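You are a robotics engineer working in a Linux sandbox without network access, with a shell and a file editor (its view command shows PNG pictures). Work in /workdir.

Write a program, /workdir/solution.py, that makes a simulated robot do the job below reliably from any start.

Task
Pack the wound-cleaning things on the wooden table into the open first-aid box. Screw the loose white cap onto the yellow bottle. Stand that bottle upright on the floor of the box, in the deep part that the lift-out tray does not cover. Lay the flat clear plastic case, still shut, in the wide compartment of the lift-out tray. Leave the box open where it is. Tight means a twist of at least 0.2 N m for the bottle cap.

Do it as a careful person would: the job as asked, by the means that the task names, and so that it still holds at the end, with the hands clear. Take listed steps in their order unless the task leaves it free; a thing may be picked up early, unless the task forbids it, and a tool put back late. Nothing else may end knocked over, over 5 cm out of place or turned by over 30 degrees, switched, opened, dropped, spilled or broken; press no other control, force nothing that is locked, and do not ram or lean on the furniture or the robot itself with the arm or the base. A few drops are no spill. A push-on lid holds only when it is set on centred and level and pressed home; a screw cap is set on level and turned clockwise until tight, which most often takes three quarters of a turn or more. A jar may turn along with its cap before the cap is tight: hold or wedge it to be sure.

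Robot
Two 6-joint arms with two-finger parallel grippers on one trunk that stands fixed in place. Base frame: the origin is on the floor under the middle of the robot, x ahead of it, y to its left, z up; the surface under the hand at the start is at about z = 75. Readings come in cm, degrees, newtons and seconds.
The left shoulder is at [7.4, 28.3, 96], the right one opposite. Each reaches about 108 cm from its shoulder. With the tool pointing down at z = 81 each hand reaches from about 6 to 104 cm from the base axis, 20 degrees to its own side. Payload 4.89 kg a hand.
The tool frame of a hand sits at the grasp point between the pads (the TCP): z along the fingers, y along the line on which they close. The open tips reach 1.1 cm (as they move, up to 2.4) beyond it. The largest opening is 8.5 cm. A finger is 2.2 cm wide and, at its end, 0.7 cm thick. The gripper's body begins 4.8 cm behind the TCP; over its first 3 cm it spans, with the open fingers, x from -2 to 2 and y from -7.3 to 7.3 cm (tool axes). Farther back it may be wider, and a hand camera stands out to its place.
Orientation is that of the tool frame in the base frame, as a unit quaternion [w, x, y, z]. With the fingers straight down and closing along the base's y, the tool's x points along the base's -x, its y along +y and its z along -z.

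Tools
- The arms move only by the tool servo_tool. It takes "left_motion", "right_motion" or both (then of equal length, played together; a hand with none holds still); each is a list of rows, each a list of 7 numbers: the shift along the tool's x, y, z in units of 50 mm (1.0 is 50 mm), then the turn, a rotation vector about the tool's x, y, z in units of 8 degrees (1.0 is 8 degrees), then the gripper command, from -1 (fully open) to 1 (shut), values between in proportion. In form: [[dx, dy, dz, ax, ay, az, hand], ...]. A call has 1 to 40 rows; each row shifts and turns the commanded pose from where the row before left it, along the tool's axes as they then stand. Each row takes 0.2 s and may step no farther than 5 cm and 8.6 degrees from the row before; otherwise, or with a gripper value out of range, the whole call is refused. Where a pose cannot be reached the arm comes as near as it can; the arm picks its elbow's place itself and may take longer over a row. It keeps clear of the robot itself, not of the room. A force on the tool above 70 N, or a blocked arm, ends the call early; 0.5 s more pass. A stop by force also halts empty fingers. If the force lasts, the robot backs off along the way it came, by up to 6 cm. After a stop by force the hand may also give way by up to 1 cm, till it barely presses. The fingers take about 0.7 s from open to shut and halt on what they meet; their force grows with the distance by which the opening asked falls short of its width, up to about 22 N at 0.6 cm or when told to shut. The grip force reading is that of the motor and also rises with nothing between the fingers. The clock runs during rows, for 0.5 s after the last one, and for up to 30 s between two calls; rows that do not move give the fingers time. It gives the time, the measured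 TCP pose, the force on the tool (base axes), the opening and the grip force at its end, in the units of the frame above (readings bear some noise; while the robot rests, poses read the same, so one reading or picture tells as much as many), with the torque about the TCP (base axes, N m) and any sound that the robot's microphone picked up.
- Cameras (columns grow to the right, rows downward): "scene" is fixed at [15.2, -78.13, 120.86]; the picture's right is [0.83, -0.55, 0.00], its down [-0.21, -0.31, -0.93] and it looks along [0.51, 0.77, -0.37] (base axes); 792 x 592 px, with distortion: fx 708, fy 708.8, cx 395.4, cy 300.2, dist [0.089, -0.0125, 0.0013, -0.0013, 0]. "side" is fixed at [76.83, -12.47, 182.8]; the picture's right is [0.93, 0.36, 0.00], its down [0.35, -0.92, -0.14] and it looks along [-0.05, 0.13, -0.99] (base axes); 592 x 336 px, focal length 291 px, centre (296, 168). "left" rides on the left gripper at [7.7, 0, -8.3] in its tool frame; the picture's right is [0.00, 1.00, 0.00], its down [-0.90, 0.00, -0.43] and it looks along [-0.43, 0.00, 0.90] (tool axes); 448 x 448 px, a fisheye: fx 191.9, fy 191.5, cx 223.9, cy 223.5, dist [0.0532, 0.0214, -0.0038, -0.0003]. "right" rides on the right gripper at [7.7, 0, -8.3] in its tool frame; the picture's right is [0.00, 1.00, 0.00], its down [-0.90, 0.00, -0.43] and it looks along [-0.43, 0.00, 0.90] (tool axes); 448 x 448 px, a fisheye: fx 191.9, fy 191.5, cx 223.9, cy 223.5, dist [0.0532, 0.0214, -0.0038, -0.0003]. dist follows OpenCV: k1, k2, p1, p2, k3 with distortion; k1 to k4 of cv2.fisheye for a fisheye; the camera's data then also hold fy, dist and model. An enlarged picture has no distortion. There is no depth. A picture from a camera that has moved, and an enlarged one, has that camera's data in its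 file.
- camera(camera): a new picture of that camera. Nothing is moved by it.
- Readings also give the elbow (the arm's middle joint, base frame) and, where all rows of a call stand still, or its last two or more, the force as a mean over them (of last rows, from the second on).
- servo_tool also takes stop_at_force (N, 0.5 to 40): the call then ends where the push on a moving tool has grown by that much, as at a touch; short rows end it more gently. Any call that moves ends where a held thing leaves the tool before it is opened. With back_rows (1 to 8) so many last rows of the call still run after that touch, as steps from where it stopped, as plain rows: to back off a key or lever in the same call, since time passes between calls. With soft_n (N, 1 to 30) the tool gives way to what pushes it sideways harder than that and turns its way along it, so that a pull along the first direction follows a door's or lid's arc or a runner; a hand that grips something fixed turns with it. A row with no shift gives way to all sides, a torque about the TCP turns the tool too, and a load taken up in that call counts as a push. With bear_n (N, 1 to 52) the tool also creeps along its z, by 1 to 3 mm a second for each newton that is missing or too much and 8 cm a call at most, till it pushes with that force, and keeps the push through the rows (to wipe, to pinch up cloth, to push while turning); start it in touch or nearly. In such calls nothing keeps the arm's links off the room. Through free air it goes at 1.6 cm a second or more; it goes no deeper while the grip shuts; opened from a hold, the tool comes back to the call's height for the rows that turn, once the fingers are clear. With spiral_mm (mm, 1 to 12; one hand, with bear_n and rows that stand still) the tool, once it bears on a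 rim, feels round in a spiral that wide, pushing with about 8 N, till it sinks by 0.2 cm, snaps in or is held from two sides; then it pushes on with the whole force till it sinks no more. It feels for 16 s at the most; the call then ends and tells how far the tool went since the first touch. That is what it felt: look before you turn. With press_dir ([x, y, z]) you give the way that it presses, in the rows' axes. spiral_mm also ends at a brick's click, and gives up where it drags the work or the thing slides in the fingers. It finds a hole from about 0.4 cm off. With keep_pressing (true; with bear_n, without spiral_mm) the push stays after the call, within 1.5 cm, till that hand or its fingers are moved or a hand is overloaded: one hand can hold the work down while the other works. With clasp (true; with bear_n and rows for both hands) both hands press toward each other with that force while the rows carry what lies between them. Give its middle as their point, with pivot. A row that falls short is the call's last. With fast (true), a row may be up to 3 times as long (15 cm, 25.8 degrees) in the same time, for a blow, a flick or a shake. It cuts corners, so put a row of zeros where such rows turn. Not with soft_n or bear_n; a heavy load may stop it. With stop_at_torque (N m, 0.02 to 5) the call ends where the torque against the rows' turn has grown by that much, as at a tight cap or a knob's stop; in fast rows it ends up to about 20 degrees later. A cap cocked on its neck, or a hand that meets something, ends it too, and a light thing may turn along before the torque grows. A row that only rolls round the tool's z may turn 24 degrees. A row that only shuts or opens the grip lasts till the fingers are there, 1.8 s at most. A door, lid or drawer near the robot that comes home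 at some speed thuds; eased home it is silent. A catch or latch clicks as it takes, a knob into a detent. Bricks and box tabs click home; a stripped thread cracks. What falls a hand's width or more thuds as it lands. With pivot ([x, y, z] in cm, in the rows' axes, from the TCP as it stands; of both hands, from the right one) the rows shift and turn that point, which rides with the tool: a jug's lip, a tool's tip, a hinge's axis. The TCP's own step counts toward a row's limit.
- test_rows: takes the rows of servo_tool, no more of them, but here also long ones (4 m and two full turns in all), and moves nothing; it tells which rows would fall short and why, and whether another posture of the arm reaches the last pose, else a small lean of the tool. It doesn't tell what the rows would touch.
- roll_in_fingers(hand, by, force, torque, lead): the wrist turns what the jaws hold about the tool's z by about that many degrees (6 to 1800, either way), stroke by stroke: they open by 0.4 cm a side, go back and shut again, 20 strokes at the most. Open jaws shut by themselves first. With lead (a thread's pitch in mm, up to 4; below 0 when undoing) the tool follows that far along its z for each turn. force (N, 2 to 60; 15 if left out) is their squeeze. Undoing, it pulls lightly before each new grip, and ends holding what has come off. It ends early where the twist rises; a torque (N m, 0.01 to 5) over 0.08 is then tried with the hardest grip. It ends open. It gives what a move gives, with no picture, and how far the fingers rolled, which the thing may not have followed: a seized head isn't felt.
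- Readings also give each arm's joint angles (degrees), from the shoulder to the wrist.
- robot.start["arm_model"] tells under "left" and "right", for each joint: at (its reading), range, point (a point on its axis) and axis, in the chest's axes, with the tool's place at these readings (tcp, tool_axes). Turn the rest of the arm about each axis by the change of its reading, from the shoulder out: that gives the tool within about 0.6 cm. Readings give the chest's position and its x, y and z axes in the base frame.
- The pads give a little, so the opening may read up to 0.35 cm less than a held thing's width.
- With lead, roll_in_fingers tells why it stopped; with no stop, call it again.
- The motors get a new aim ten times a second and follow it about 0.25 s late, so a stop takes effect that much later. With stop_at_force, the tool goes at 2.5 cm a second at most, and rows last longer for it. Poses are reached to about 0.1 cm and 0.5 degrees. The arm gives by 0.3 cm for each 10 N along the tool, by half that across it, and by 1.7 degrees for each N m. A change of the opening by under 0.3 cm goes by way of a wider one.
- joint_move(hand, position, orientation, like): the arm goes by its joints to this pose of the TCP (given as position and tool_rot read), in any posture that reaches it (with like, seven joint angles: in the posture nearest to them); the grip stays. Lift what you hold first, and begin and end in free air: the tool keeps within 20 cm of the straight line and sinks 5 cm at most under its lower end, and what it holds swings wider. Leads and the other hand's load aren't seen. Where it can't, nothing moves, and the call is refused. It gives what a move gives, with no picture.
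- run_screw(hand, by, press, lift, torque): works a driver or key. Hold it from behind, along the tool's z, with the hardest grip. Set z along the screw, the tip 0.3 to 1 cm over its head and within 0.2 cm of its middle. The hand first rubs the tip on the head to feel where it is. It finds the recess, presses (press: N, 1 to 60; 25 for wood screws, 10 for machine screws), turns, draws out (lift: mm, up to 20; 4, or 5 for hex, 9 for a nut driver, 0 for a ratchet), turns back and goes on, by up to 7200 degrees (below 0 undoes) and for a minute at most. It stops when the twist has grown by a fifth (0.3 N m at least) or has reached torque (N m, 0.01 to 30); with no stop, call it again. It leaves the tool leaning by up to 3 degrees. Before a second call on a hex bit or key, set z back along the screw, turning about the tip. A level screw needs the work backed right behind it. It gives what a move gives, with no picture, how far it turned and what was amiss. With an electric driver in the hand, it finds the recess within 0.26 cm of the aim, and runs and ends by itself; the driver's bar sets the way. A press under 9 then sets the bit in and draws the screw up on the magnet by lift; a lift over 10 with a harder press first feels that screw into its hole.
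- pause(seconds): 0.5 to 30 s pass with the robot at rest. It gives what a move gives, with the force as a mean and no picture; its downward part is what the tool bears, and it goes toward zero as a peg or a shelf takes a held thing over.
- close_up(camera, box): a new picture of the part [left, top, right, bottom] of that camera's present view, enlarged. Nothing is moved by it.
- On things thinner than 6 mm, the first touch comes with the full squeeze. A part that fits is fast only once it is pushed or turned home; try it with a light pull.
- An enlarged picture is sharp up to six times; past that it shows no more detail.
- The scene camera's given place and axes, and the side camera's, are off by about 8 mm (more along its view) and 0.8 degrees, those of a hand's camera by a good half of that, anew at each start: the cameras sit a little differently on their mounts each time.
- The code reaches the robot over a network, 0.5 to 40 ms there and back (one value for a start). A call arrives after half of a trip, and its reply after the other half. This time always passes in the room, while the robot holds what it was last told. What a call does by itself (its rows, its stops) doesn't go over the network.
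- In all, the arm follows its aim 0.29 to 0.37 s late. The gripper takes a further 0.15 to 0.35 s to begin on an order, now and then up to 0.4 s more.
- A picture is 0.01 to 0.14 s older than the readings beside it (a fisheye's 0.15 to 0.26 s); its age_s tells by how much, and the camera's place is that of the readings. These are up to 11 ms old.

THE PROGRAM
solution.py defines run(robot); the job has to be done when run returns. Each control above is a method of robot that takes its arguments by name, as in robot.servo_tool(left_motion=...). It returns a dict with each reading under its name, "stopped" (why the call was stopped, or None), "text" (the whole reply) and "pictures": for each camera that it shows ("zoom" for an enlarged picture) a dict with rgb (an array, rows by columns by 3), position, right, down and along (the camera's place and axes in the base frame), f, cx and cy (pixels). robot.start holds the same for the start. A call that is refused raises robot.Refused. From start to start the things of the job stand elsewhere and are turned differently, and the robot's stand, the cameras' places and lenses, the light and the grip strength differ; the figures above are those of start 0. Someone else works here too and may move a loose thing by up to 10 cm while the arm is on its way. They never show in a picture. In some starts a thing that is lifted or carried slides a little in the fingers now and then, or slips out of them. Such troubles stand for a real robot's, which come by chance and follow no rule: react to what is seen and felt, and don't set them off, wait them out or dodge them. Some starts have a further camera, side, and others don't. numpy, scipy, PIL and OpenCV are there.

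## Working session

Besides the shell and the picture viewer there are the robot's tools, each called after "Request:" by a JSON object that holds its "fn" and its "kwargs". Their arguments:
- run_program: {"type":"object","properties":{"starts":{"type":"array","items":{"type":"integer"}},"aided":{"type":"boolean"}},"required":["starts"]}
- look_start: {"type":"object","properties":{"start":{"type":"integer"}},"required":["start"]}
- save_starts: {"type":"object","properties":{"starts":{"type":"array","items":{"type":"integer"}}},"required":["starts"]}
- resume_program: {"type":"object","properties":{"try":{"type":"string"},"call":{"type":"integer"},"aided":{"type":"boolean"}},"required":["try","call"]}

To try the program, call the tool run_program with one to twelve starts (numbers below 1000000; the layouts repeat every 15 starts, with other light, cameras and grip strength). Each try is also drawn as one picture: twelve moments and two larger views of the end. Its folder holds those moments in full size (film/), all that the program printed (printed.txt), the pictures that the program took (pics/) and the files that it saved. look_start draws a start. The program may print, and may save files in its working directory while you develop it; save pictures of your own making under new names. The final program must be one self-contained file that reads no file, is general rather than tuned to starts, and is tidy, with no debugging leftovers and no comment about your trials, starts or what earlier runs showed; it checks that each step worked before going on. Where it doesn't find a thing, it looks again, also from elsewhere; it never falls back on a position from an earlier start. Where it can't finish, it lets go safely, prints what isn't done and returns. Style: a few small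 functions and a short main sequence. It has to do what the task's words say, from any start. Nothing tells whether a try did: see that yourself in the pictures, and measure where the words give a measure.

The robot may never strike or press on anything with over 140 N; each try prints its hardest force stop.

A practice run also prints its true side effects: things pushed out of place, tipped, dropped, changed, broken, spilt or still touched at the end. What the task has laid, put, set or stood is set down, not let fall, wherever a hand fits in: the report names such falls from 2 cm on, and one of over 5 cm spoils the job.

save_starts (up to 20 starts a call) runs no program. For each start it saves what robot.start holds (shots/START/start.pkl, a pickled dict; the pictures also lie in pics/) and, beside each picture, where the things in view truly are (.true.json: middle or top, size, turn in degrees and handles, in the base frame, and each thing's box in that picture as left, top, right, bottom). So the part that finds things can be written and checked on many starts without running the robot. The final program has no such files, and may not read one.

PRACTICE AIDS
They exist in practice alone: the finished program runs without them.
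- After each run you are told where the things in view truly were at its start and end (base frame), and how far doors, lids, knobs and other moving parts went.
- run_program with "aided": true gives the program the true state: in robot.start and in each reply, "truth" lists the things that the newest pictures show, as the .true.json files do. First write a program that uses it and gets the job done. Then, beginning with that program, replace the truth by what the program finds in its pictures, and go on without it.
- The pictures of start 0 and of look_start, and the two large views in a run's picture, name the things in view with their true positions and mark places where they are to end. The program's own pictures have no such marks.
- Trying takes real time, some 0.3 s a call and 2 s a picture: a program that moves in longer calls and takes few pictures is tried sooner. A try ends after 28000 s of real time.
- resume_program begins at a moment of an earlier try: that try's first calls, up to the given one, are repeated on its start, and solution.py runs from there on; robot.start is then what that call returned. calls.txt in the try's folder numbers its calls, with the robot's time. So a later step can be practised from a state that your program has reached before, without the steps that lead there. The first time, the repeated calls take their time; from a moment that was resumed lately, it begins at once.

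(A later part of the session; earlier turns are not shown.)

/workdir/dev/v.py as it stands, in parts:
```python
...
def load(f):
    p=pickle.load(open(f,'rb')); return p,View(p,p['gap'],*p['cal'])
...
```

Request:
{"fn": "run_program", "kwargs": {"starts": [51,54,55,56,57,58,59,60,61,62,63,64]}}

```text
start 51: the program ran to its end; ended at 501 s after 273 calls; force stops 0; side effects: none; picture: runs/020_start51/film.png
truly, at the start (base frame, cm): antiseptic bottle middle [80.7, 21.1, 79.7], turned -77.0 degrees; first-aid box well top [95.6, 8.3, 75.3], turned -89.0 degrees; clear plastic case middle [61.0, -41.6, 76.1], turned 102.0 degrees; wide tray well top [95.3, 21.4, 81.8], turned -89.0 degrees; bottle cap middle [67.0, 22.9, 75.9], turned -90.0 degrees; long wrapped bandage middle [66.6, -1.6, 76.2]; paper scrap middle [72.8, -13.3, 75.4]; long gauze roll middle [81.9, 34.0, 76.3]; iodine swab sachet middle [72.0, -23.1, 75.8]; alcohol swab sachet middle [72.5, -22.5, 75.2]; alcohol swab sachet middle [69.6, -27.3, 75.2]; torn foil wrapper middle [76.2, -6.9, 75.3]; short gauze roll middle [85.2, 29.2, 76.4]; clear case lid middle [60.9, -41.6, 77.8], turned to -0.0 degrees (shut 0.0, open 95.0); short wrapped bandage middle [82.1, -15.5, 76.3]; torn paper sleeve middle [79.1, -3.6, 75.4]
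truly, at the end (base frame, cm): antiseptic bottle middle [94.3, 8.0, 80.0], turned -76.0 degrees; first-aid box well top [95.6, 8.3, 75.3], turned -89.0 degrees; clear plastic case middle [95.5, 21.0, 82.9], turned -180.0 degrees; wide tray well top [95.3, 21.3, 81.7], turned -89.0 degrees; alcohol swab sachet middle [69.6, -27.3, 75.2]; iodine swab sachet middle [72.0, -23.1, 75.8]; alcohol swab sachet middle [72.5, -22.5, 75.2]; long gauze roll middle [81.9, 34.0, 76.3]; paper scrap middle [72.8, -13.3, 75.4]
truly, parts that move: clear case lid turns from 0 (shut) to 95 (open) degrees: -0 at the start, -0 to -0 on the way, -0 at the end; first-aid box lid turns from 0 (shut) to 90 (open) degrees: 96.8 at the start, 96.8 to 96.8 on the way, 96.8 at the end; red carry handle turns from 0 (shut) to 90 (open) degrees: 0.4 at the start, 0.4 to 0.5 on the way, 0.5 at the end; red latch turns from 0 (shut) to 70 (open) degrees: 70.1 at the start, 70.1 to 70.1 on the way, 70.1 at the end
The cap is tight at 0.36 N m.
The job is done.

start 54: the program ran to its end; ended at 509 s after 273 calls; force stops 0; side effects: none; picture: runs/020_start54/film.png
truly, at the start (base frame, cm): antiseptic bottle middle [61.0, 36.6, 79.7], turned 146.0 degrees; first-aid box well top [85.6, 13.3, 75.3], turned -89.0 degrees; clear plastic case middle [74.6, -22.3, 76.1], turned 111.0 degrees; wide tray well top [85.3, 26.4, 81.8], turned -89.0 degrees; long wrapped bandage middle [56.7, 3.4, 76.2]; paper scrap middle [62.8, -8.3, 75.4]; torn foil wrapper middle [66.2, -1.9, 75.3]; torn paper sleeve middle [69.1, 1.4, 75.4]; iodine swab sachet middle [62.0, -18.1, 75.8]; short wrapped bandage middle [72.1, -10.5, 76.3]; alcohol swab sachet middle [62.5, -17.5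, 75.2]; bottle cap middle [85.4, -7.9, 85.7], turned -140.0 degrees; bottle cap middle [57.0, 27.9, 75.9], turned -90.0 degrees; alcohol swab sachet middle [59.6, -22.3, 75.2]; long gauze roll middle [71.9, 39.0, 76.3]; paper scrap middle [78.7, 5.4, 75.3]
truly, at the end (base frame, cm): antiseptic bottle middle [84.4, 13.2, 80.0], turned 147.0 degrees; first-aid box well top [85.6, 13.3, 75.3], turned -89.0 degrees; clear plastic case middle [85.2, 26.0, 82.9], turned -179.0 degrees; wide tray well top [85.3, 26.3, 81.7], turned -89.0 degrees; alcohol swab sachet middle [59.6, -22.3, 75.2]; long gauze roll middle [71.9, 39.0, 76.3]; iodine swab sachet middle [62.0, -18.1, 75.8]; short gauze roll middle [75.2, 34.2, 76.4]; alcohol swab sachet middle [62.5, -17.5, 75.2]; plaster tape roll middle [79.7, 40.0, 76.2], turned 132.0 degrees; plaster tape roll middle [80.4, 35.8, 76.2], turned 132.0 degrees; cough syrup carton middle [87.1, -37.0, 77.1], turned -90.0 degrees; clear case lid middle [85.2, 26.0, 84.5], turned to -0.0 degrees (shut 0.0, open 95.0); paper scrap middle [62.8, -8.3, 75.4]; lift-out tray middle [85.4, 24.3, 83.1], turned -89.0 degrees; short wrapped bandage middle [72.1, -10.5, 76.3]
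truly, parts that move: clear case lid turns from 0 (shut) to 95 (open) degrees: -0 at the start, -0 to -0 on the way, -0 at the end; red latch turns from 0 (shut) to 70 (open) degrees: 70.1 at the start, 70.1 to 70.1 on the way, 70.1 at the end; first-aid box lid turns from 0 (shut) to 90 (open) degrees: 96.8 at the start, 96.8 to 96.8 on the way, 96.8 at the end; red carry handle turns from 0 (shut) to 90 (open) degrees: 0.4 at the start, 0.4 to 0.5 on the way, 0.5 at the end; carton flap turns from 0 (shut) to 88 (open) degrees: -0 at the start, -0 to -0 on the way, -0 at the end
The cap is tight at 0.34 N m.
The job is done.

start 55: the program ran to its end; ended at 846 s after 476 calls; force stops 0; side effects: none; picture: runs/020_start55/film.png
truly, at the start (base frame, cm): antiseptic bottle middle [70.7, 16.5, 79.7], turned -127.0 degrees; first-aid box well top [90.6, 8.3, 75.3], turned -89.0 degrees; clear plastic case middle [55.3, -25.1, 76.1], turned 107.0 degrees; wide tray well top [90.3, 21.4, 81.8], turned -89.0 degrees; long wrapped bandage middle [61.6, -1.6, 76.2]; clear case lid middle [55.2, -25.1, 77.8], turned to -0.0 degrees (shut 0.0, open 95.0); paper scrap middle [67.8, -13.3, 75.4]; torn foil wrapper middle [71.2, -6.9, 75.3]; iodine swab sachet middle [67.0, -23.1, 75.8]; alcohol swab sachet middle [67.5, -22.5, 75.2]; torn paper sleeve middle [74.1, -3.6, 75.4]; alcohol swab sachet middle [64.6, -27.3, 75.2]; short wrapped bandage middle [77.1, -15.5, 76.3]; bottle cap middle [90.4, -12.9, 85.7], turned -140.0 degrees; bottle cap middle [62.0, 22.9, 75.9], turned -90.0 degrees; paper scrap middle [83.7, 0.4, 75.3]
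truly, at the end (base frame, cm): antiseptic bottle middle [89.5, 8.2, 80.0], turned -125.0 degrees; first-aid box well top [90.6, 8.3, 75.3], turned -89.0 degrees; clear plastic case middle [90.3, 21.2, 82.9], turned -179.0 degrees; wide tray well top [90.3, 21.3, 81.7], turned -89.0 degrees; alcohol swab sachet middle [64.6, -27.3, 75.2]; iodine swab sachet middle [67.0, -23.1, 75.8]; alcohol swab sachet middle [67.5, -22.5, 75.2]; long gauze roll middle [76.9, 34.0, 76.3]; paper scrap middle [67.8, -13.3, 75.4]; short gauze roll middle [80.2, 29.2, 76.4]; short wrapped bandage middle [77.1, -15.5, 76.3]; plaster tape roll middle [84.7, 35.0, 76.2], turned 132.0 degrees; plaster tape roll middle [85.4, 30.8, 76.2], turned 132.0 degrees
truly, parts that move: clear case lid turns from 0 (shut) to 95 (open) degrees: -0 at the start, -0 to -0 on the way, -0 at the end; red latch turns from 0 (shut) to 70 (open) degrees: 70.1 at the start, 70.1 to 70.1 on the way, 70.1 at the end; first-aid box lid turns from 0 (shut) to 90 (open) degrees: 96.8 at the start, 96.8 to 96.8 on the way, 96.8 at the end; red carry handle turns from 0 (shut) to 90 (open) degrees: 0.4 at the start, 0.4 to 0.5 on the way, 0.5 at the end
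Beginning the step again: the cap does not go onto the neck.
The cap is tight at 0.34 N m.
Beginning the step again: the capped bottle was set down on the way.
Beginning the step again: the case is not seen where it should be.
The job is done.

start 56: the program ran to its end; ended at 504 s after 273 calls; force stops 0; side effects: none; picture: runs/020_start56/film.png
truly, at the start (base frame, cm): antiseptic bottle middle [72.4, 7.4, 79.7], turned 54.0 degrees; first-aid box well top [90.6, 8.3, 75.3], turned -89.0 degrees; clear plastic case middle [70.7, -49.2, 76.1], turned -174.0 degrees; wide tray well top [90.3, 21.4, 81.8], turned -89.0 degrees; bottle cap middle [62.0, 22.9, 75.9], turned -90.0 degrees; long gauze roll middle [76.9, 34.0, 76.3]; short gauze roll middle [80.2, 29.2, 76.4]; lift-out tray middle [90.4, 19.4, 83.1], turned -89.0 degrees; iodine swab sachet middle [67.0, -23.1, 75.8]; paper scrap middle [67.8, -13.3, 75.4]; alcohol swab sachet middle [64.6, -27.3, 75.2]; alcohol swab sachet middle [67.5, -22.5, 75.2]; long wrapped bandage middle [61.6, -1.6, 76.2]; plaster tape roll middle [85.4, 30.8, 76.2], turned 132.0 degrees; plaster tape roll middle [84.7, 35.0, 76.2], turned 132.0 degrees; first-aid box middle [90.7, 13.9, 80.2], turned -89.0 degrees
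truly, at the end (base frame, cm): antiseptic bottle middle [89.2, 8.1, 80.0], turned 55.0 degrees; first-aid box well top [90.6, 8.3, 75.3], turned -89.0 degrees; clear plastic case middle [90.2, 21.2, 82.9], turned -179.0 degrees; wide tray well top [90.3, 21.3, 81.7], turned -89.0 degrees; alcohol swab sachet middle [64.6, -27.3, 75.2]; iodine swab sachet middle [67.0, -23.1, 75.8]; alcohol swab sachet middle [67.5, -22.5, 75.2]; long gauze roll middle [76.9, 34.0, 76.3]; paper scrap middle [67.8, -13.3, 75.4]; short gauze roll middle [80.2, 29.2, 76.4]; short wrapped bandage middle [77.1, -15.5, 76.3]; plaster tape roll middle [84.7, 35.0, 76.2], turned 132.0 degrees; plaster tape roll middle [85.4, 30.8, 76.2], turned 132.0 degrees
truly, parts that move: clear case lid turns from 0 (shut) to 95 (open) degrees: -0 at the start, -0 to -0 on the way, -0 at the end; red latch turns from 0 (shut) to 70 (open) degrees: 70.1 at the start, 70.1 to 70.1 on the way, 70.1 at the end; first-aid box lid turns from 0 (shut) to 90 (open) degrees: 96.8 at the start, 96.8 to 96.8 on the way, 96.8 at the end; red carry handle turns from 0 (shut) to 90 (open) degrees: 0.4 at the start, 0.4 to 0.5 on the way, 0.5 at the end; carton flap turns from 0 (shut) to 88 (open) degrees: -0 at the start, -0 to -0 on the way, -0 at the end
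The cap is tight at 0.41 N m.
The job is done.

start 57: the program ran to its end; ended at 712 s after 395 calls; force stops 0; side effects: none; picture: runs/020_start57/film.png
truly, at the start (base frame, cm): antiseptic bottle middle [63.2, 2.4, 79.7], turned 1.0 degrees; first-aid box well top [95.6, 3.3, 75.3], turned -89.0 degrees; clear plastic case middle [69.0, -46.3, 76.1], turned -163.0 degrees; wide tray well top [95.3, 16.4, 81.8], turned -89.0 degrees; long wrapped bandage middle [66.6, -6.6, 76.2]; iodine swab sachet middle [72.0, -28.1, 75.8]; alcohol swab sachet middle [69.6, -32.3, 75.2]; bottle cap middle [67.0, 17.9, 75.9], turned -90.0 degrees; paper scrap middle [72.8, -18.3, 75.4]; alcohol swab sachet middle [72.5, -27.5, 75.2]; long gauze roll middle [81.9, 29.0, 76.3]; torn foil wrapper middle [76.2, -11.9, 75.3]; clear case lid middle [69.0, -46.4, 77.8], turned to -0.0 degrees (shut 0.0, open 95.0); short gauze roll middle [85.2, 24.2, 76.4]; short wrapped bandage middle [82.1, -20.5, 76.3]; torn paper sleeve middle [79.1, -8.6, 75.4]
truly, at the end (base frame, cm): antiseptic bottle middle [94.5, 3.2, 80.0], turned 2.0 degrees; first-aid box well top [95.6, 3.3, 75.3], turned -89.0 degrees; clear plastic case middle [95.2, 16.0, 82.9], turned -180.0 degrees; wide tray well top [95.3, 16.3, 81.7], turned -89.0 degrees; alcohol swab sachet middle [69.6, -32.3, 75.2]; iodine swab sachet middle [72.0, -28.1, 75.8]; alcohol swab sachet middle [72.5, -27.5, 75.2]; paper scrap middle [72.8, -18.3, 75.4]; long gauze roll middle [81.9, 29.0, 76.3]; short wrapped bandage middle [82.1, -20.5, 76.3]
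truly, parts that move: clear case lid turns from 0 (shut) to 95 (open) degrees: -0 at the start, -0 to -0 on the way, -0 at the end; first-aid box lid turns from 0 (shut) to 90 (open) degrees: 96.8 at the start, 96.8 to 96.8 on the way, 96.8 at the end; red latch turns from 0 (shut) to 70 (open) degrees: 70.1 at the start, 70.1 to 70.1 on the way, 70.1 at the end; red carry handle turns from 0 (shut) to 90 (open) degrees: 0.4 at the start, 0.4 to 0.5 on the way, 0.5 at the end
The cap is tight at 0.35 N m.
Beginning the step again: the thing has slipped from the fingers.
Beginning the step again: the case is not seen where it should be.
The job is done.

start 58: the program ran to its end; ended at 501 s after 272 calls; force stops 0; side effects: none; picture: runs/020_start58/film.png
truly, at the start (base frame, cm): antiseptic bottle middle [72.2, -1.7, 79.7], turned -111.0 degrees; first-aid box well top [90.6, 3.3, 75.3], turned -89.0 degrees; clear plastic case middle [73.4, -42.5, 76.1], turned -157.0 degrees; wide tray well top [90.3, 16.4, 81.8], turned -89.0 degrees; long gauze roll middle [76.9, 29.0, 76.3]; short gauze roll middle [80.2, 24.2, 76.4]; plaster tape roll middle [84.7, 30.0, 76.2], turned 132.0 degrees; plaster tape roll middle [85.4, 25.8, 76.2], turned 132.0 degrees; bottle cap middle [62.0, 17.9, 75.9], turned -90.0 degrees; lift-out tray middle [90.4, 14.4, 83.1], turned -89.0 degrees; long wrapped bandage middle [61.6, -6.6, 76.2]; paper scrap middle [67.8, -18.3, 75.4]; iodine swab sachet middle [67.0, -28.1, 75.8]; alcohol swab sachet middle [67.5, -27.5, 75.2]; alcohol swab sachet middle [64.6, -32.3, 75.2]; first-aid box middle [90.7, 8.9, 80.2], turned -89.0 degrees
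truly, at the end (base frame, cm): antiseptic bottle middle [89.4, 3.1, 80.0], turned -111.0 degrees; first-aid box well top [90.6, 3.3, 75.3], turned -89.0 degrees; clear plastic case middle [90.3, 16.0, 82.9], turned 179.0 degrees; wide tray well top [90.3, 16.3, 81.7], turned -89.0 degrees; alcohol swab sachet middle [64.6, -32.3, 75.2]; iodine swab sachet middle [67.0, -28.1, 75.8]; alcohol swab sachet middle [67.5, -27.5, 75.2]; paper scrap middle [67.8, -18.3, 75.4]; long gauze roll middle [76.9, 29.0, 76.3]; short wrapped bandage middle [77.1, -20.5, 76.3]; torn foil wrapper middle [71.2, -11.9, 75.3]; short gauze roll middle [80.2, 24.2, 76.4]; long wrapped bandage middle [61.6, -6.6, 76.2]; plaster tape roll middle [84.7, 30.0, 76.2], turned 132.0 degrees
truly, parts that move: clear case lid turns from 0 (shut) to 95 (open) degrees: -0 at the start, -0 to -0 on the way, -0 at the end; red latch turns from 0 (shut) to 70 (open) degrees: 70.1 at the start, 70.1 to 70.1 on the way, 70.1 at the end; first-aid box lid turns from 0 (shut) to 90 (open) degrees: 96.8 at the start, 96.8 to 96.8 on the way, 96.8 at the end; red carry handle turns from 0 (shut) to 90 (open) degrees: 0.4 at the start, 0.4 to 0.5 on the way, 0.5 at the end
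The cap is tight at 0.34 N m.
The job is done.

start 59: the program ran to its end; ended at 510 s after 273 calls; force stops 0; side effects: none; picture: runs/020_start59/film.png
truly, at the start (base frame, cm): antiseptic bottle middle [60.0, 28.7, 79.7], turned -178.0 degrees; first-aid box well top [95.6, 3.3, 75.3], turned -89.0 degrees; clear plastic case middle [79.5, -46.1, 76.1], turned 76.0 degrees; wide tray well top [95.3, 16.4, 81.8], turned -89.0 degrees; long wrapped bandage middle [66.6, -6.6, 76.2]; paper scrap middle [72.8, -18.3, 75.4]; bottle cap middle [67.0, 17.9, 75.9], turned -90.0 degrees; torn foil wrapper middle [76.2, -11.9, 75.3]; long gauze roll middle [81.9, 29.0, 76.3]; torn paper sleeve middle [79.1, -8.6, 75.4]; iodine swab sachet middle [72.0, -28.1, 75.8]; alcohol swab sachet middle [72.5, -27.5, 75.2]; short gauze roll middle [85.2, 24.2, 76.4]; alcohol swab sachet middle [69.6, -32.3, 75.2]; short wrapped bandage middle [82.1, -20.5, 76.3]; plaster tape roll middle [89.7, 30.0, 76.2], turned 132.0 degrees
truly, at the end (base frame, cm): antiseptic bottle middle [93.8, 3.3, 80.0], turned -177.0 degrees; first-aid box well top [95.6, 3.3, 75.3], turned -89.0 degrees; clear plastic case middle [95.5, 16.2, 82.9], turned -1.0 degrees; wide tray well top [95.3, 16.2, 81.7], turned -89.0 degrees; alcohol swab sachet middle [69.6, -32.3, 75.2]; iodine swab sachet middle [72.0, -28.1, 75.8]; alcohol swab sachet middle [72.5, -27.5, 75.2]; paper scrap middle [72.8, -18.3, 75.4]; long gauze roll middle [81.9, 29.0, 76.3]; short wrapped bandage middle [82.1, -20.5, 76.3]
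truly, parts that move: clear case lid turns from 0 (shut) to 95 (open) degrees: -0 at the start, -0 to -0 on the way, -0 at the end; first-aid box lid turns from 0 (shut) to 90 (open) degrees: 96.8 at the start, 96.8 to 96.8 on the way, 96.8 at the end; red latch turns from 0 (shut) to 70 (open) degrees: 70.1 at the start, 70.1 to 70.1 on the way, 70.1 at the end; red carry handle turns from 0 (shut) to 90 (open) degrees: 0.4 at the start, 0.4 to 0.5 on the way, 0.5 at the end; carton flap turns from 0 (shut) to 88 (open) degrees: -0 at the start, -0 to -0 on the way, -0 at the end
The cap is tight at 0.37 N m.
The job is done.

start 60: the program ran to its end; ended at 592 s after 329 calls; force stops 0; side effects: none; picture: runs/020_start60/film.png
truly, at the start (base frame, cm): antiseptic bottle middle [54.8, 4.3, 79.7], turned -70.0 degrees; first-aid box well top [90.6, 8.3, 75.3], turned -89.0 degrees; clear plastic case middle [64.7, -42.4, 76.1], turned -71.0 degrees; wide tray well top [90.3, 21.4, 81.8], turned -89.0 degrees; bottle cap middle [62.0, 22.9, 75.9], turned -90.0 degrees; iodine swab sachet middle [67.0, -23.1, 75.8]; alcohol swab sachet middle [67.5, -22.5, 75.2]; alcohol swab sachet middle [64.6, -27.3, 75.2]; paper scrap middle [67.8, -13.3, 75.4]; long gauze roll middle [76.9, 34.0, 76.3]; short gauze roll middle [80.2, 29.2, 76.4]; long wrapped bandage middle [61.6, -1.6, 76.2]; torn foil wrapper middle [71.2, -6.9, 75.3]; short wrapped bandage middle [77.1, -15.5, 76.3]; plaster tape roll middle [84.7, 35.0, 76.2], turned 132.0 degrees; plaster tape roll middle [85.4, 30.8, 76.2], turned 132.0 degrees
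truly, at the end (base frame, cm): antiseptic bottle middle [89.1, 8.3, 80.0], turned -73.0 degrees; first-aid box well top [90.6, 8.3, 75.3], turned -89.0 degrees; clear plastic case middle [90.1, 21.0, 82.9], turned 1.0 degrees; wide tray well top [90.3, 21.3, 81.7], turned -89.0 degrees; alcohol swab sachet middle [64.6, -27.3, 75.2]; iodine swab sachet middle [67.0, -23.1, 75.8]; alcohol swab sachet middle [67.5, -22.5, 75.2]; long gauze roll middle [76.9, 34.0, 76.3]; paper scrap middle [67.8, -13.3, 75.4]; short gauze roll middle [80.2, 29.2, 76.4]; short wrapped bandage middle [77.1, -15.5, 76.3]; plaster tape roll middle [84.7, 35.0, 76.2], turned 132.0 degrees; plaster tape roll middle [85.4, 30.8, 76.2], turned 132.0 degrees
truly, parts that move: clear case lid turns from 0 (shut) to 95 (open) degrees: -0 at the start, -0 to -0 on the way, -0 at the end; red latch turns from 0 (shut) to 70 (open) degrees: 70.1 at the start, 70.1 to 70.1 on the way, 70.1 at the end; first-aid box lid turns from 0 (shut) to 90 (open) degrees: 96.8 at the start, 96.8 to 96.8 on the way, 96.8 at the end; red carry handle turns from 0 (shut) to 90 (open) degrees: 0.4 at the start, 0.4 to 0.5 on the way, 0.5 at the end
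The cap is tight at 0.34 N m.
Beginning the step again: the capped bottle was set down on the way.
The job is done.

start 61: the program ran to its end; ended at 497 s after 272 calls; force stops 0; side effects: none; picture: runs/020_start61/film.png
truly, at the start (base frame, cm): antiseptic bottle middle [55.7, 20.2, 79.7], turned -43.0 degrees; first-aid box well top [90.6, 8.3, 75.3], turned -89.0 degrees; clear plastic case middle [88.5, -27.7, 76.1], turned -87.0 degrees; wide tray well top [90.3, 21.4, 81.8], turned -89.0 degrees; iodine swab sachet middle [67.0, -23.1, 75.8]; alcohol swab sachet middle [67.5, -22.5, 75.2]; paper scrap middle [67.8, -13.3, 75.4]; alcohol swab sachet middle [64.6, -27.3, 75.2]; long gauze roll middle [76.9, 34.0, 76.3]; short gauze roll middle [80.2, 29.2, 76.4]; short wrapped bandage middle [77.1, -15.5, 76.3]; long wrapped bandage middle [61.6, -1.6, 76.2]; torn foil wrapper middle [71.2, -6.9, 75.3]; bottle cap middle [62.0, 22.9, 75.9], turned -90.0 degrees; plaster tape roll middle [84.7, 35.0, 76.2], turned 132.0 degrees; plaster tape roll middle [85.4, 30.8, 76.2], turned 132.0 degrees
truly, at the end (base frame, cm): antiseptic bottle middle [89.5, 8.3, 80.0], turned -47.0 degrees; first-aid box well top [90.6, 8.3, 75.3], turned -89.0 degrees; clear plastic case middle [90.3, 21.5, 82.9], turned 1.0 degrees; wide tray well top [90.3, 21.3, 81.7], turned -89.0 degrees; alcohol swab sachet middle [64.6, -27.3, 75.2]; iodine swab sachet middle [67.0, -23.1, 75.8]; alcohol swab sachet middle [67.5, -22.5, 75.2]; long gauze roll middle [76.9, 34.0, 76.3]; paper scrap middle [67.8, -13.3, 75.4]; short gauze roll middle [80.2, 29.2, 76.4]; short wrapped bandage middle [77.1, -15.5, 76.3]; plaster tape roll middle [84.7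, 35.0, 76.2], turned 132.0 degrees; plaster tape roll middle [85.4, 30.8, 76.2], turned 132.0 degrees
truly, parts that move: red latch turns from 0 (shut) to 70 (open) degrees: 70.1 at the start, 70.1 to 70.1 on the way, 70.1 at the end; first-aid box lid turns from 0 (shut) to 90 (open) degrees: 96.8 at the start, 96.8 to 96.8 on the way, 96.8 at the end; clear case lid turns from 0 (shut) to 95 (open) degrees: -0 at the start, -0 to -0 on the way, -0 at the end; red carry handle turns from 0 (shut) to 90 (open) degrees: 0.4 at the start, 0.4 to 0.5 on the way, 0.5 at the end; carton flap turns from 0 (shut) to 88 (open) degrees: -0 at the start, -0 to -0 on the way, -0 at the end
The cap is tight at 0.36 N m.
The job is done.

start 62: the program ran to its end; ended at 510 s after 273 calls; force stops 0; side effects: none; picture: runs/020_start62/film.png
truly, at the start (base frame, cm): antiseptic bottle middle [66.5, 31.5, 79.7], turned -134.0 degrees; first-aid box well top [90.6, 8.3, 75.3], turned -89.0 degrees; clear plastic case middle [57.7, -15.5, 76.1], turned -83.0 degrees; wide tray well top [90.3, 21.4, 81.8], turned -89.0 degrees; clear case lid middle [57.8, -15.5, 77.8], turned to -0.0 degrees (shut 0.0, open 95.0); bottle cap middle [62.0, 22.9, 75.9], turned -90.0 degrees; long wrapped bandage middle [61.6, -1.6, 76.2]; long gauze roll middle [76.9, 34.0, 76.3]; paper scrap middle [67.8, -13.3, 75.4]; short gauze roll middle [80.2, 29.2, 76.4]; torn foil wrapper middle [71.2, -6.9, 75.3]; plaster tape roll middle [84.7, 35.0, 76.2], turned 132.0 degrees
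truly, at the end (base frame, cm): antiseptic bottle middle [89.4, 8.3, 80.0], turned -133.0 degrees; first-aid box well top [90.6, 8.3, 75.3], turned -89.0 degrees; clear plastic case middle [90.1, 21.2, 82.9], turned 1.0 degrees; wide tray well top [90.3, 21.3, 81.7], turned -89.0 degrees; alcohol swab sachet middle [64.6, -27.3, 75.2]; iodine swab sachet middle [67.0, -23.1, 75.8]; alcohol swab sachet middle [67.5, -22.5, 75.2]; long gauze roll middle [76.9, 34.0, 76.3]; paper scrap middle [67.8, -13.3, 75.4]; short gauze roll middle [80.2, 29.2, 76.4]; short wrapped bandage middle [77.1, -15.5, 76.3]; plaster tape roll middle [84.7, 35.0, 76.2], turned 132.0 degrees; plaster tape roll middle [85.4, 30.8, 76.2], turned 132.0 degrees
truly, parts that move: clear case lid turns from 0 (shut) to 95 (open) degrees: -0 at the start, -0 to -0 on the way, -0 at the end; red latch turns from 0 (shut) to 70 (open) degrees: 70.1 at the start, 70 to 70.1 on the way, 70 at the end; first-aid box lid turns from 0 (shut) to 90 (open) degrees: 96.8 at the start, 96.8 to 96.8 on the way, 96.8 at the end; red carry handle turns from 0 (shut) to 90 (open) degrees: 0.4 at the start, 0.4 to 0.5 on the way, 0.5 at the end
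The cap is tight at 0.34 N m.
The job is done.

start 63: the program ran to its end; ended at 942 s after 542 calls; force stops 0; side effects: antiseptic bottle tipped; antiseptic bottle was dropped, not set down; picture: runs/020_start63/film.png
truly, at the start (base frame, cm): antiseptic bottle middle [56.4, 28.1, 79.7], turned 130.0 degrees; first-aid box well top [90.6, 3.3, 75.3], turned -89.0 degrees; clear plastic case middle [54.4, -27.0, 76.1], turned 129.0 degrees; wide tray well top [90.3, 16.4, 81.8], turned -89.0 degrees; long wrapped bandage middle [61.6, -6.6, 76.2]; clear case lid middle [54.3, -27.0, 77.8], turned to -0.0 degrees (shut 0.0, open 95.0); paper scrap middle [67.8, -18.3, 75.4]; torn foil wrapper middle [71.2, -11.9, 75.3]; bottle cap middle [62.0, 17.9, 75.9], turned -90.0 degrees; torn paper sleeve middle [74.1, -8.6, 75.4]; iodine swab sachet middle [67.0, -28.1, 75.8]; alcohol swab sachet middle [67.5, -27.5, 75.2]; short wrapped bandage middle [77.1, -20.5, 76.3]; long gauze roll middle [76.9, 29.0, 76.3]; alcohol swab sachet middle [64.6, -32.3, 75.2]; bottle cap middle [90.4, -17.9, 85.7], turned -140.0 degrees
truly, at the end (base frame, cm): antiseptic bottle middle [69.7, -2.0, 77.1], turned 146.0 degrees; first-aid box well top [90.6, 3.3, 75.3], turned -89.0 degrees; clear plastic case middle [54.4, -27.0, 76.1], turned 129.0 degrees; wide tray well top [90.3, 16.4, 81.8], turned -89.0 degrees; clear case lid middle [54.3, -27.0, 77.8], turned to -0.0 degrees (shut 0.0, open 95.0); alcohol swab sachet middle [64.6, -32.3, 75.2]; iodine swab sachet middle [67.0, -28.1, 75.8]; alcohol swab sachet middle [67.5, -27.5, 75.2]; paper scrap middle [67.8, -18.3, 75.4]; long gauze roll middle [76.9, 29.0, 76.3]; short wrapped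 bandage middle [77.1, -20.5, 76.3]; torn foil wrapper middle [71.2, -11.9, 75.3]; short gauze roll middle [80.2, 24.2, 76.4]; long wrapped bandage middle [61.6, -6.6, 76.2]; plaster tape roll middle [84.7, 30.0, 76.2], turned 132.0 degrees
truly, parts that move: clear case lid turns from 0 (shut) to 95 (open) degrees: -0 at the start, -0 to -0 on the way, -0 at the end; red latch turns from 0 (shut) to 70 (open) degrees: 70.1 at the start, 70.1 to 70.1 on the way, 70.1 at the end; first-aid box lid turns from 0 (shut) to 90 (open) degrees: 96.8 at the start, 96.8 to 96.8 on the way, 96.8 at the end; red carry handle turns from 0 (shut) to 90 (open) degrees: 0.4 at the start, 0.4 to 0.4 on the way, 0.4 at the end
Beginning the step again: the bottle was set down on the way.
The cap is tight at 0.33 N m.
Beginning the step again: the thing has slipped from the fingers.
Beginning the step again: the capped bottle is not found.
Beginning the step again: the capped bottle is not found.
Beginning the step again: the capped bottle is not found.
Beginning the step again: the capped bottle is not seen where it should be.
Beginning the step again: the capped bottle is not found.
Beginning the step again: the capped bottle is not found.
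Beginning the step again: the capped bottle is not found.
Beginning the step again: the capped bottle is not found.
Beginning the step again: the capped bottle is not seen where it should be.
Stopped (too many tries). Not done: standing the bottle in the box; laying the case in the tray.

start 64: the program ran to its end; ended at 741 s after 432 calls; force stops 0; side effects: none; picture: runs/020_start64/film.png
truly, at the start (base frame, cm): antiseptic bottle middle [50.7, 28.8, 79.7], turned 147.0 degrees; first-aid box well top [85.6, 8.3, 75.3], turned -89.0 degrees; clear plastic case middle [76.3, -28.7, 76.1], turned 154.0 degrees; wide tray well top [85.3, 21.4, 81.8], turned -89.0 degrees; long gauze roll middle [71.9, 34.0, 76.3]; long wrapped bandage middle [56.6, -1.6, 76.2]; paper scrap middle [62.8, -13.3, 75.4]; torn foil wrapper middle [66.2, -6.9, 75.3]; short gauze roll middle [75.2, 29.2, 76.4]; plaster tape roll middle [79.7, 35.0, 76.2], turned 132.0 degrees; bottle cap middle [57.0, 22.9, 75.9], turned -90.0 degrees; iodine swab sachet middle [62.0, -23.1, 75.8]; alcohol swab sachet middle [62.5, -22.5, 75.2]; torn paper sleeve middle [69.1, -3.6, 75.4]; short wrapped bandage middle [72.1, -15.5, 76.3]; plaster tape roll middle [80.4, 30.8, 76.2], turned 132.0 degrees
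truly, at the end (base frame, cm): antiseptic bottle middle [84.7, 7.8, 80.0], turned 143.0 degrees; first-aid box well top [85.6, 8.3, 75.3], turned -89.0 degrees; clear plastic case middle [85.1, 21.1, 82.9], turned -178.0 degrees; wide tray well top [85.3, 21.3, 81.7], turned -89.0 degrees; alcohol swab sachet middle [59.6, -27.3, 75.2]; iodine swab sachet middle [62.0, -23.1, 75.8]; alcohol swab sachet middle [62.5, -22.5, 75.2]; long gauze roll middle [71.9, 34.0, 76.3]; short gauze roll middle [75.2, 29.2, 76.4]; paper scrap middle [62.8, -13.3, 75.4]; plaster tape roll middle [79.7, 35.0, 76.2], turned 132.0 degrees; short wrapped bandage middle [72.1, -15.5, 76.3]; plaster tape roll middle [80.4, 30.8, 76.2], turned 132.0 degrees; cough syrup carton middle [87.1, -42.0, 77.1], turned -90.0 degrees; clear case lid middle [85.1, 21.1, 84.5], turned to -0.0 degrees (shut 0.0, open 95.0); bottle cap middle [85.4, -12.9, 85.7], turned -140.0 degrees
truly, parts that move: clear case lid turns from 0 (shut) to 95 (open) degrees: -0 at the start, -0 to -0 on the way, -0 at the end; red latch turns from 0 (shut) to 70 (open) degrees: 70.1 at the start, 70.1 to 70.1 on the way, 70.1 at the end; first-aid box lid turns from 0 (shut) to 90 (open) degrees: 96.8 at the start, 96.8 to 96.8 on the way, 96.8 at the end; red carry handle turns from 0 (shut) to 90 (open) degrees: 0.4 at the start, 0.4 to 0.5 on the way, 0.5 at the end; carton flap turns from 0 (shut) to 88 (open) degrees: -0 at the start, -0 to -0 on the way, -0 at the end
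Beginning the step again: the bottle was set down on the way.
Beginning the step again: the bottle was set down on the way.
The cap is tight at 0.37 N m.
Beginning the step again: the thing has slipped from the fingers.
The job is done.
```

```bash
cd /workdir; cp solution.py dev/solution_v020.py; cp -r src dev/src_v020; cmp solution.py runs/020_start63/solution.py && echo same; ls runs/020_start63/film; python3 - <<'E'
import glob,json
d='runs/020_start63/pics/'
for f in sorted(glob.glob(d+'*_left.json')):
    n=int(f.split('/')[-1][:3])
    p=json.load(open(f))
    if n<300 and abs(p['position'][2]-104)>1: print(f.split('/')[-1],p['position'],p['along'])
E
sed -n 195,250p runs/020_start63/calls.txt | awk '{printf "%s | ", $0; if (NR%6==0) print ""}'
```

```text
same
00_0s.png
01_43s.png
02_75s.png
03_114s.png
04_164s.png
05_214s.png
06_306s.png
07_391s.png
08_543s.png
09_752s.png
10_839s.png
11_942s.png
000_left.json [41.1, 36.47, 115.34] [0.4313, -0.0017, -0.9022]
049_left.json [48.9, 28.17, 100.5] [0.4302, -0.002, -0.9028]
053_left.json [48.93, 28.16, 94.53] [0.4303, -0.0021, -0.9027]
057_left.json [48.79, 28.17, 88.76] [0.4315, 0.0056, -0.9021]
114_left.json [47.9, 26.39, 100.53] [0.4313, -0.0026, -0.9022]
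117_left.json [48.03, 26.37, 94.48] [0.4312, -0.0027, -0.9023]
121_left.json [47.78, 26.48, 88.83] [0.4319, 0.0053, -0.902]
154_left.json [58.4, 11.49, 94.13] [0.2176, 0.3692, -0.9035]
158_left.json [58.26, 11.45, 88.19] [0.2139, 0.371, -0.9037]
161_left.json [58.08, 11.55, 86.1] [0.2241, 0.3688, -0.9021]
237_left.json [34.4, 2.03, 100.56] [0.433, -0.0078, -0.9014]
240_left.json [34.34, 2.04, 94.56] [0.4326, 0.0011, -0.9016]
243_left.json [34.53, 1.88, 88.86] [0.4248, 0.0017, -0.9053]
255_left.json [79.74, 10.94, 101.99] [0.8266, -0.005, -0.5628]
260_left.json [60.7, 7.02, 98.03] [0.7263, -0.1318, -0.6745]
264_left.json [62.74, 6.58, 92.44] [0.7269, -0.1253, -0.6753]
267_left.json [63.58, 6.58, 89.89] [0.7254, -0.1316, -0.6757]
195 349.7 s pause | 196 349.7 s camera | 197 352.6 s servo_tool | 198 355.6 s servo_tool | 199 359.7 s servo_tool | 200 360.9 s servo_tool | 
201 362.1 s pause | 202 362.1 s camera | 203 365.9 s servo_tool | 204 367.1 s pause | 205 367.1 s camera | 206 370.7 s servo_tool | 
207 371.9 s pause | 208 371.9 s camera | 209 374.3 s servo_tool | 210 375.6 s servo_tool | 211 390.6 s servo_tool | 212 392.6 s servo_tool | 
213 393.9 s servo_tool | 214 395.5 s servo_tool | 215 396.8 s servo_tool | 216 399.3 s servo_tool | 217 400.5 s servo_tool | 218 401.7 s pause | 
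219 401.7 s camera | 220 403.4 s servo_tool | 221 406.0 s servo_tool | 222 407.3 s servo_tool | 223 408.5 s pause | 224 408.5 s camera | 
225 412.0 s servo_tool | 226 413.2 s pause | 227 413.2 s camera | 228 415.6 s servo_tool | 229 416.8 s pause | 230 416.8 s camera | 
231 419.0 s servo_tool | 232 421.1 s servo_tool | 233 421.8 s servo_tool | 234 423.1 s servo_tool | 235 424.7 s servo_tool | 236 428.8 s servo_tool | 
237 430.1 s servo_tool | 238 431.7 s servo_tool | 239 435.2 s servo_tool | 240 436.4 s pause | 241 436.4 s camera | 242 439.7 s servo_tool | 
243 440.9 s pause | 244 440.9 s camera | 245 443.9 s servo_tool | 246 445.2 s pause | 247 445.2 s camera | 248 448.4 s servo_tool | 
249 449.6 s pause | 250 449.6 s camera | 
```

View /workdir/runs/020_start63/film.png

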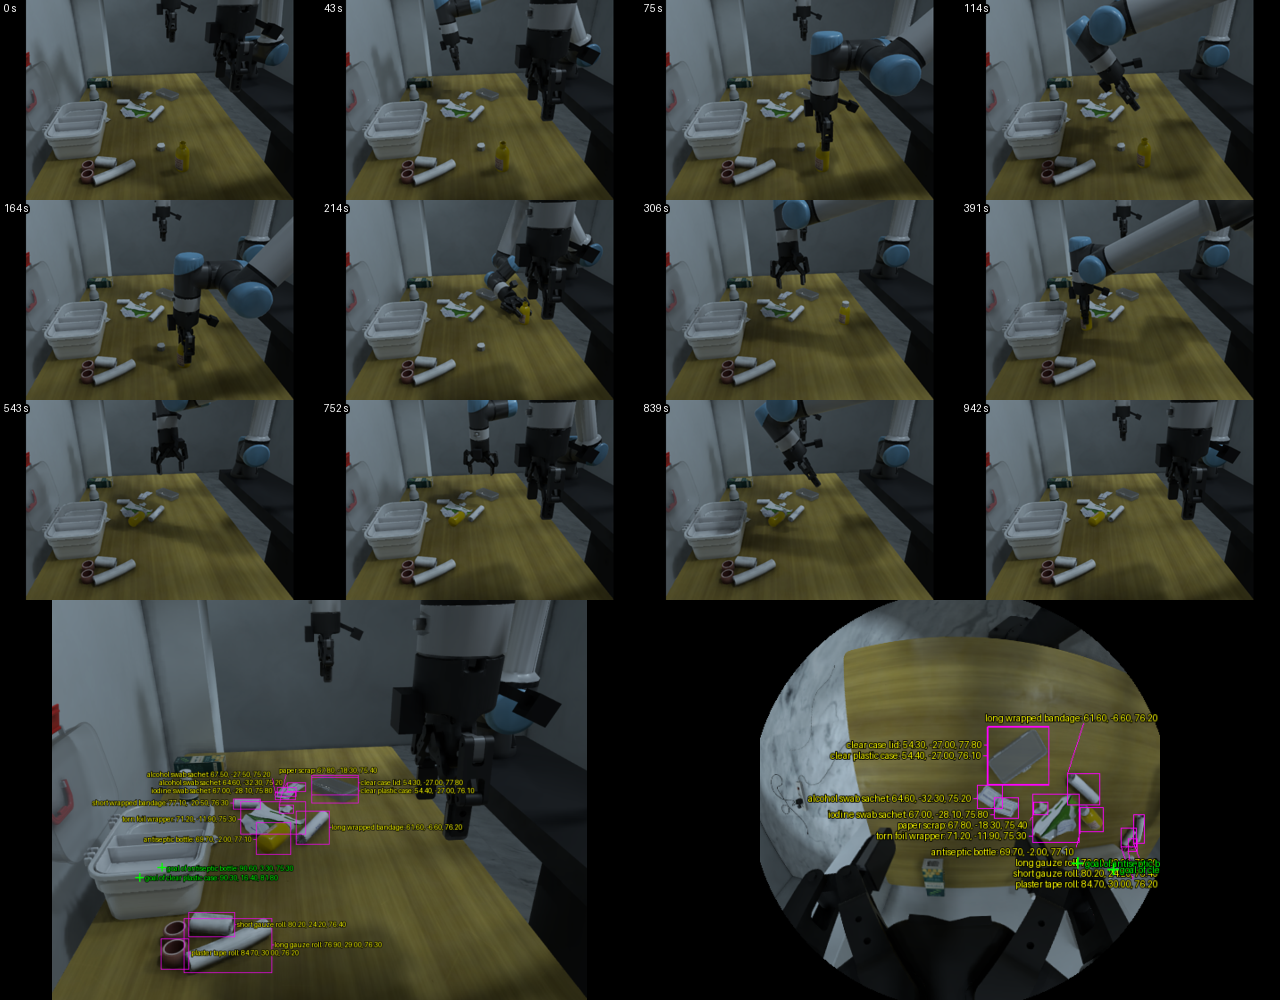

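```bash
cd /workdir; python3 - <<'E'
import glob,json,pickle
for s in ('020_start57','020_start64','020_start55','018_start50'):
    d=f'runs/{s}/pics/'
    out=[]
    for f in sorted(glob.glob(d+'*.json')):
        n=f.split('/')[-1][:-5]
        if 'left' not in n and 'right' not in n: continue
        p=json.load(open(f))
        x,y,z=p['position']
        if z<102.5: out.append(f"{n[:5]}({x:.0f},{y:.0f},{z:.0f})")
        elif not out or out[-1]!='|': out.append('|')
    print(s,' '.join(out))
s=pickle.load(open('shots/0/start.pkl','rb'))
for side in ('left','right'):
    m=s['arm_model'][side]
    print(side,[(j['at'],j['range']) for j in m['joints']] if 'joints' in m else m)
E
ls dev; cat dev/build.sh; cat dev/log*.py | head -80
```

```text
020_start57 | 050_l(56,2,101) 054_l(56,2,95) 057_l(56,3,89) 077_r(50,-14,91) 081_r(48,-9,90) 084_r(46,-5,89) 088_r(46,-5,89) 094_l(63,12,94) 097_l(63,12,88) 101_l(63,11,86) 129_r(46,-5,89) | 181_l(36,2,101) 184_l(36,2,95) 188_l(36,2,89) 200_l(85,11,102) 206_l(66,7,98) 209_l(68,7,93) 212_l(68,6,90) 222_l(84,5,98) | 265_r(61,-49,94) 268_r(62,-49,88) 272_r(62,-48,86) | 321_r(47,-24,94) 324_r(47,-24,88) 327_r(47,-24,86) 343_l(85,11,102) 348_l(63,7,93) 352_l(65,7,87) | 395_r(73,7,94) 398_r(73,7,88) 401_r(73,7,86) 417_l(85,11,102) 422_l(63,7,93) 425_l(64,7,87) 428_l(65,7,85) 436_l(86,16,93) 440_l(86,16,101)
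020_start64 | 050_l(43,29,100) 054_l(43,29,94) 058_l(43,29,89) | 115_l(34,15,101) 118_l(34,14,95) 122_l(34,15,89) | 175_l(34,14,101) 178_l(34,14,95) 182_l(34,14,89) 199_r(49,-14,91) 202_r(46,-9,90) 205_r(45,-5,89) 208_r(45,-5,89) 214_l(53,16,94) 217_l(53,16,88) 220_l(53,16,86) 245_r(45,-5,89) | 294_l(35,2,100) 298_l(34,2,94) 301_l(34,2,89) 313_l(75,16,102) 318_l(56,11,98) 321_l(58,11,92) 324_l(59,11,90) | 370_l(75,16,102) 375_l(55,11,98) 378_l(58,11,92) 381_l(58,11,90) 391_l(74,10,98) | 433_r(69,-26,94) 436_r(69,-26,88) 439_r(69,-26,86) 455_l(75,16,102) 460_l(53,12,93) 463_l(54,11,87) 467_l(55,12,85) 474_l(75,21,93) 478_l(76,21,101)
020_start55 | 051_l(63,16,101) 054_l(63,17,94) 058_l(63,16,89) 077_r(48,-14,91) 080_r(46,-9,90) 084_r(45,-4,89) 087_r(45,-4,89) 093_l(58,16,94) 097_l(58,16,88) 100_l(58,16,86) | 171_r(49,-14,91) 175_r(46,-8,90) 178_r(45,-4,89) 181_r(45,-4,89) 187_l(58,16,94) 190_l(58,16,88) 193_l(58,16,86) 217_r(45,-4,89) | 267_l(35,2,100) 270_l(35,2,94) 273_l(35,2,89) | 323_l(38,6,101) 326_l(38,6,95) 330_l(38,6,89) 342_l(80,16,102) 347_l(61,12,98) 350_l(63,12,92) 353_l(64,12,90) 363_l(79,10,98) | 405_r(53,-18,94) 408_r(53,-18,88) 411_r(53,-18,86) 427_l(80,16,102) 432_l(58,12,93) 435_l(60,12,87) | 478_r(60,21,94) 481_r(60,21,88) 484_r(60,21,86) 500_l(80,16,102) 505_l(58,12,93) 508_l(60,12,87) 511_l(60,12,85) 519_l(81,21,93) 523_l(81,21,101)
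018_start50 | 050_l(61,5,100) 054_l(61,6,94) 057_l(61,6,89) 077_r(48,-14,91) 080_r(46,-9,90) 084_r(45,-4,89) 087_r(45,-4,89) 093_l(58,16,94) 097_l(58,16,88) 100_l(58,16,86) | 170_r(49,-14,91) 174_r(47,-8,90) 177_r(45,-4,89) 180_r(45,-4,89) 186_l(58,16,94) 189_l(58,16,88) 192_l(58,16,86) 218_r(45,-4,89) | 268_l(35,2,101) 271_l(35,2,94) 274_l(35,2,89) | 324_l(36,4,100) 327_l(36,4,94) 331_l(36,4,89) 343_l(80,16,102) 348_l(61,12,98) 351_l(63,12,92) 354_l(64,11,90) 364_l(78,10,98) | 406_r(75,-32,94) 409_r(75,-32,88) 412_r(75,-32,86) 428_l(80,16,102) 433_l(58,12,93) 436_l(60,12,87) 439_l(60,12,85) 447_l(81,21,93) 451_l(81,21,101)
left {'at': [-5.67, -0.38, 0.0, 97.62, 97.24, 90.0, -5.68], 'range': [[-170.0, 170.0], [-95.0, 112.0], [0.0, 0.0], [2.0, 164.0], [-66.0, 273.0], [-170.0, 170.0], [-175.0, 175.0]], 'point': [[6.0, 42.0, 0.0], [7.36, 28.27, 0.0], [7.36, 28.27, 0.0], [5.79, 41.28, 42.5], [44.49, 45.12, 37.56], [45.74, 32.48, 37.56], [55.69, 33.46, 27.56]], 'axis': [[0.0, 0.0, -1.0], [-0.0987, 0.9951, 0.0], [0.0, 0.0, 0.0], [-0.0987, 0.9951, 0.0], [0.0987, -0.9951, 0.0], [0.9951, 0.0987, 0.0], [0.0, 0.0, 1.0]], 'slides': [False, False, False, False, False, False, False], 'tcp': [55.69, 33.46, 13.36], 'tool_axes': [[-1.0, 0.0002, 0.0], [0.0002, 1.0, 0.0], [0.0, 0.0, -1.0]]}
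right {'at': [15.91, 6.49, 0.0, 86.78, 93.27, 89.98, 15.92], 'range': [[-170.0, 170.0], [-95.0, 112.0], [0.0, 0.0], [2.0, 164.0], [-66.0, 273.0], [-170.0, 170.0], [-175.0, 175.0]], 'point': [[6.0, -42.0, 0.0], [2.22, -28.73, 0.0], [2.22, -28.73, 0.0], [10.42, -40.01, 42.23], [48.06, -29.28, 40.0], [44.58, -17.07, 40.0], [54.2, -14.32, 30.0]], 'axis': [[0.0, 0.0, 1.0], [-0.2742, 0.9617, 0.0], [0.0, 0.0, 0.0], [-0.2742, 0.9617, 0.0], [0.2742, -0.9617, 0.0], [-0.9617, -0.2742, -0.0001], [0.0, 0.0004, -1.0]], 'slides': [False, False, False, False, False, False, False], 'tcp': [54.2, -14.32, 15.8], 'tool_axes': [[-1.0, 0.0001, 0.0], [0.0001, 1.0, 0.0004], [0.0, 0.0004, -1.0]]}
base.py
build.sh
cal.py
cal2.py
cal3.py
e5.py
events.py
fit.py
fix003.pkl
fix004.pkl
fix005.pkl
held.py
kin.py
ld.py
mont.py
o.png
pm.py
rep.py
solution_v020.py
src_v020
sub.py
surv.py
t1.py
t10.py
t11.py
t12.py
t2.py
t3.py
t4.py
t5.py
t51.py
t6.py
t7.py
t8.py
t9.py
v.py
wrap.py
cd /workdir; cat src/a_head.py src/b_sight.py src/c_move.py src/d_job.py > solution.py
[ "$1" = dev ] && cat dev/wrap.py >> solution.py
python3 -c "import ast;ast.parse(open('solution.py').read())"; wc -l solution.pycat: 'dev/log*.py': No such file or directory
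```

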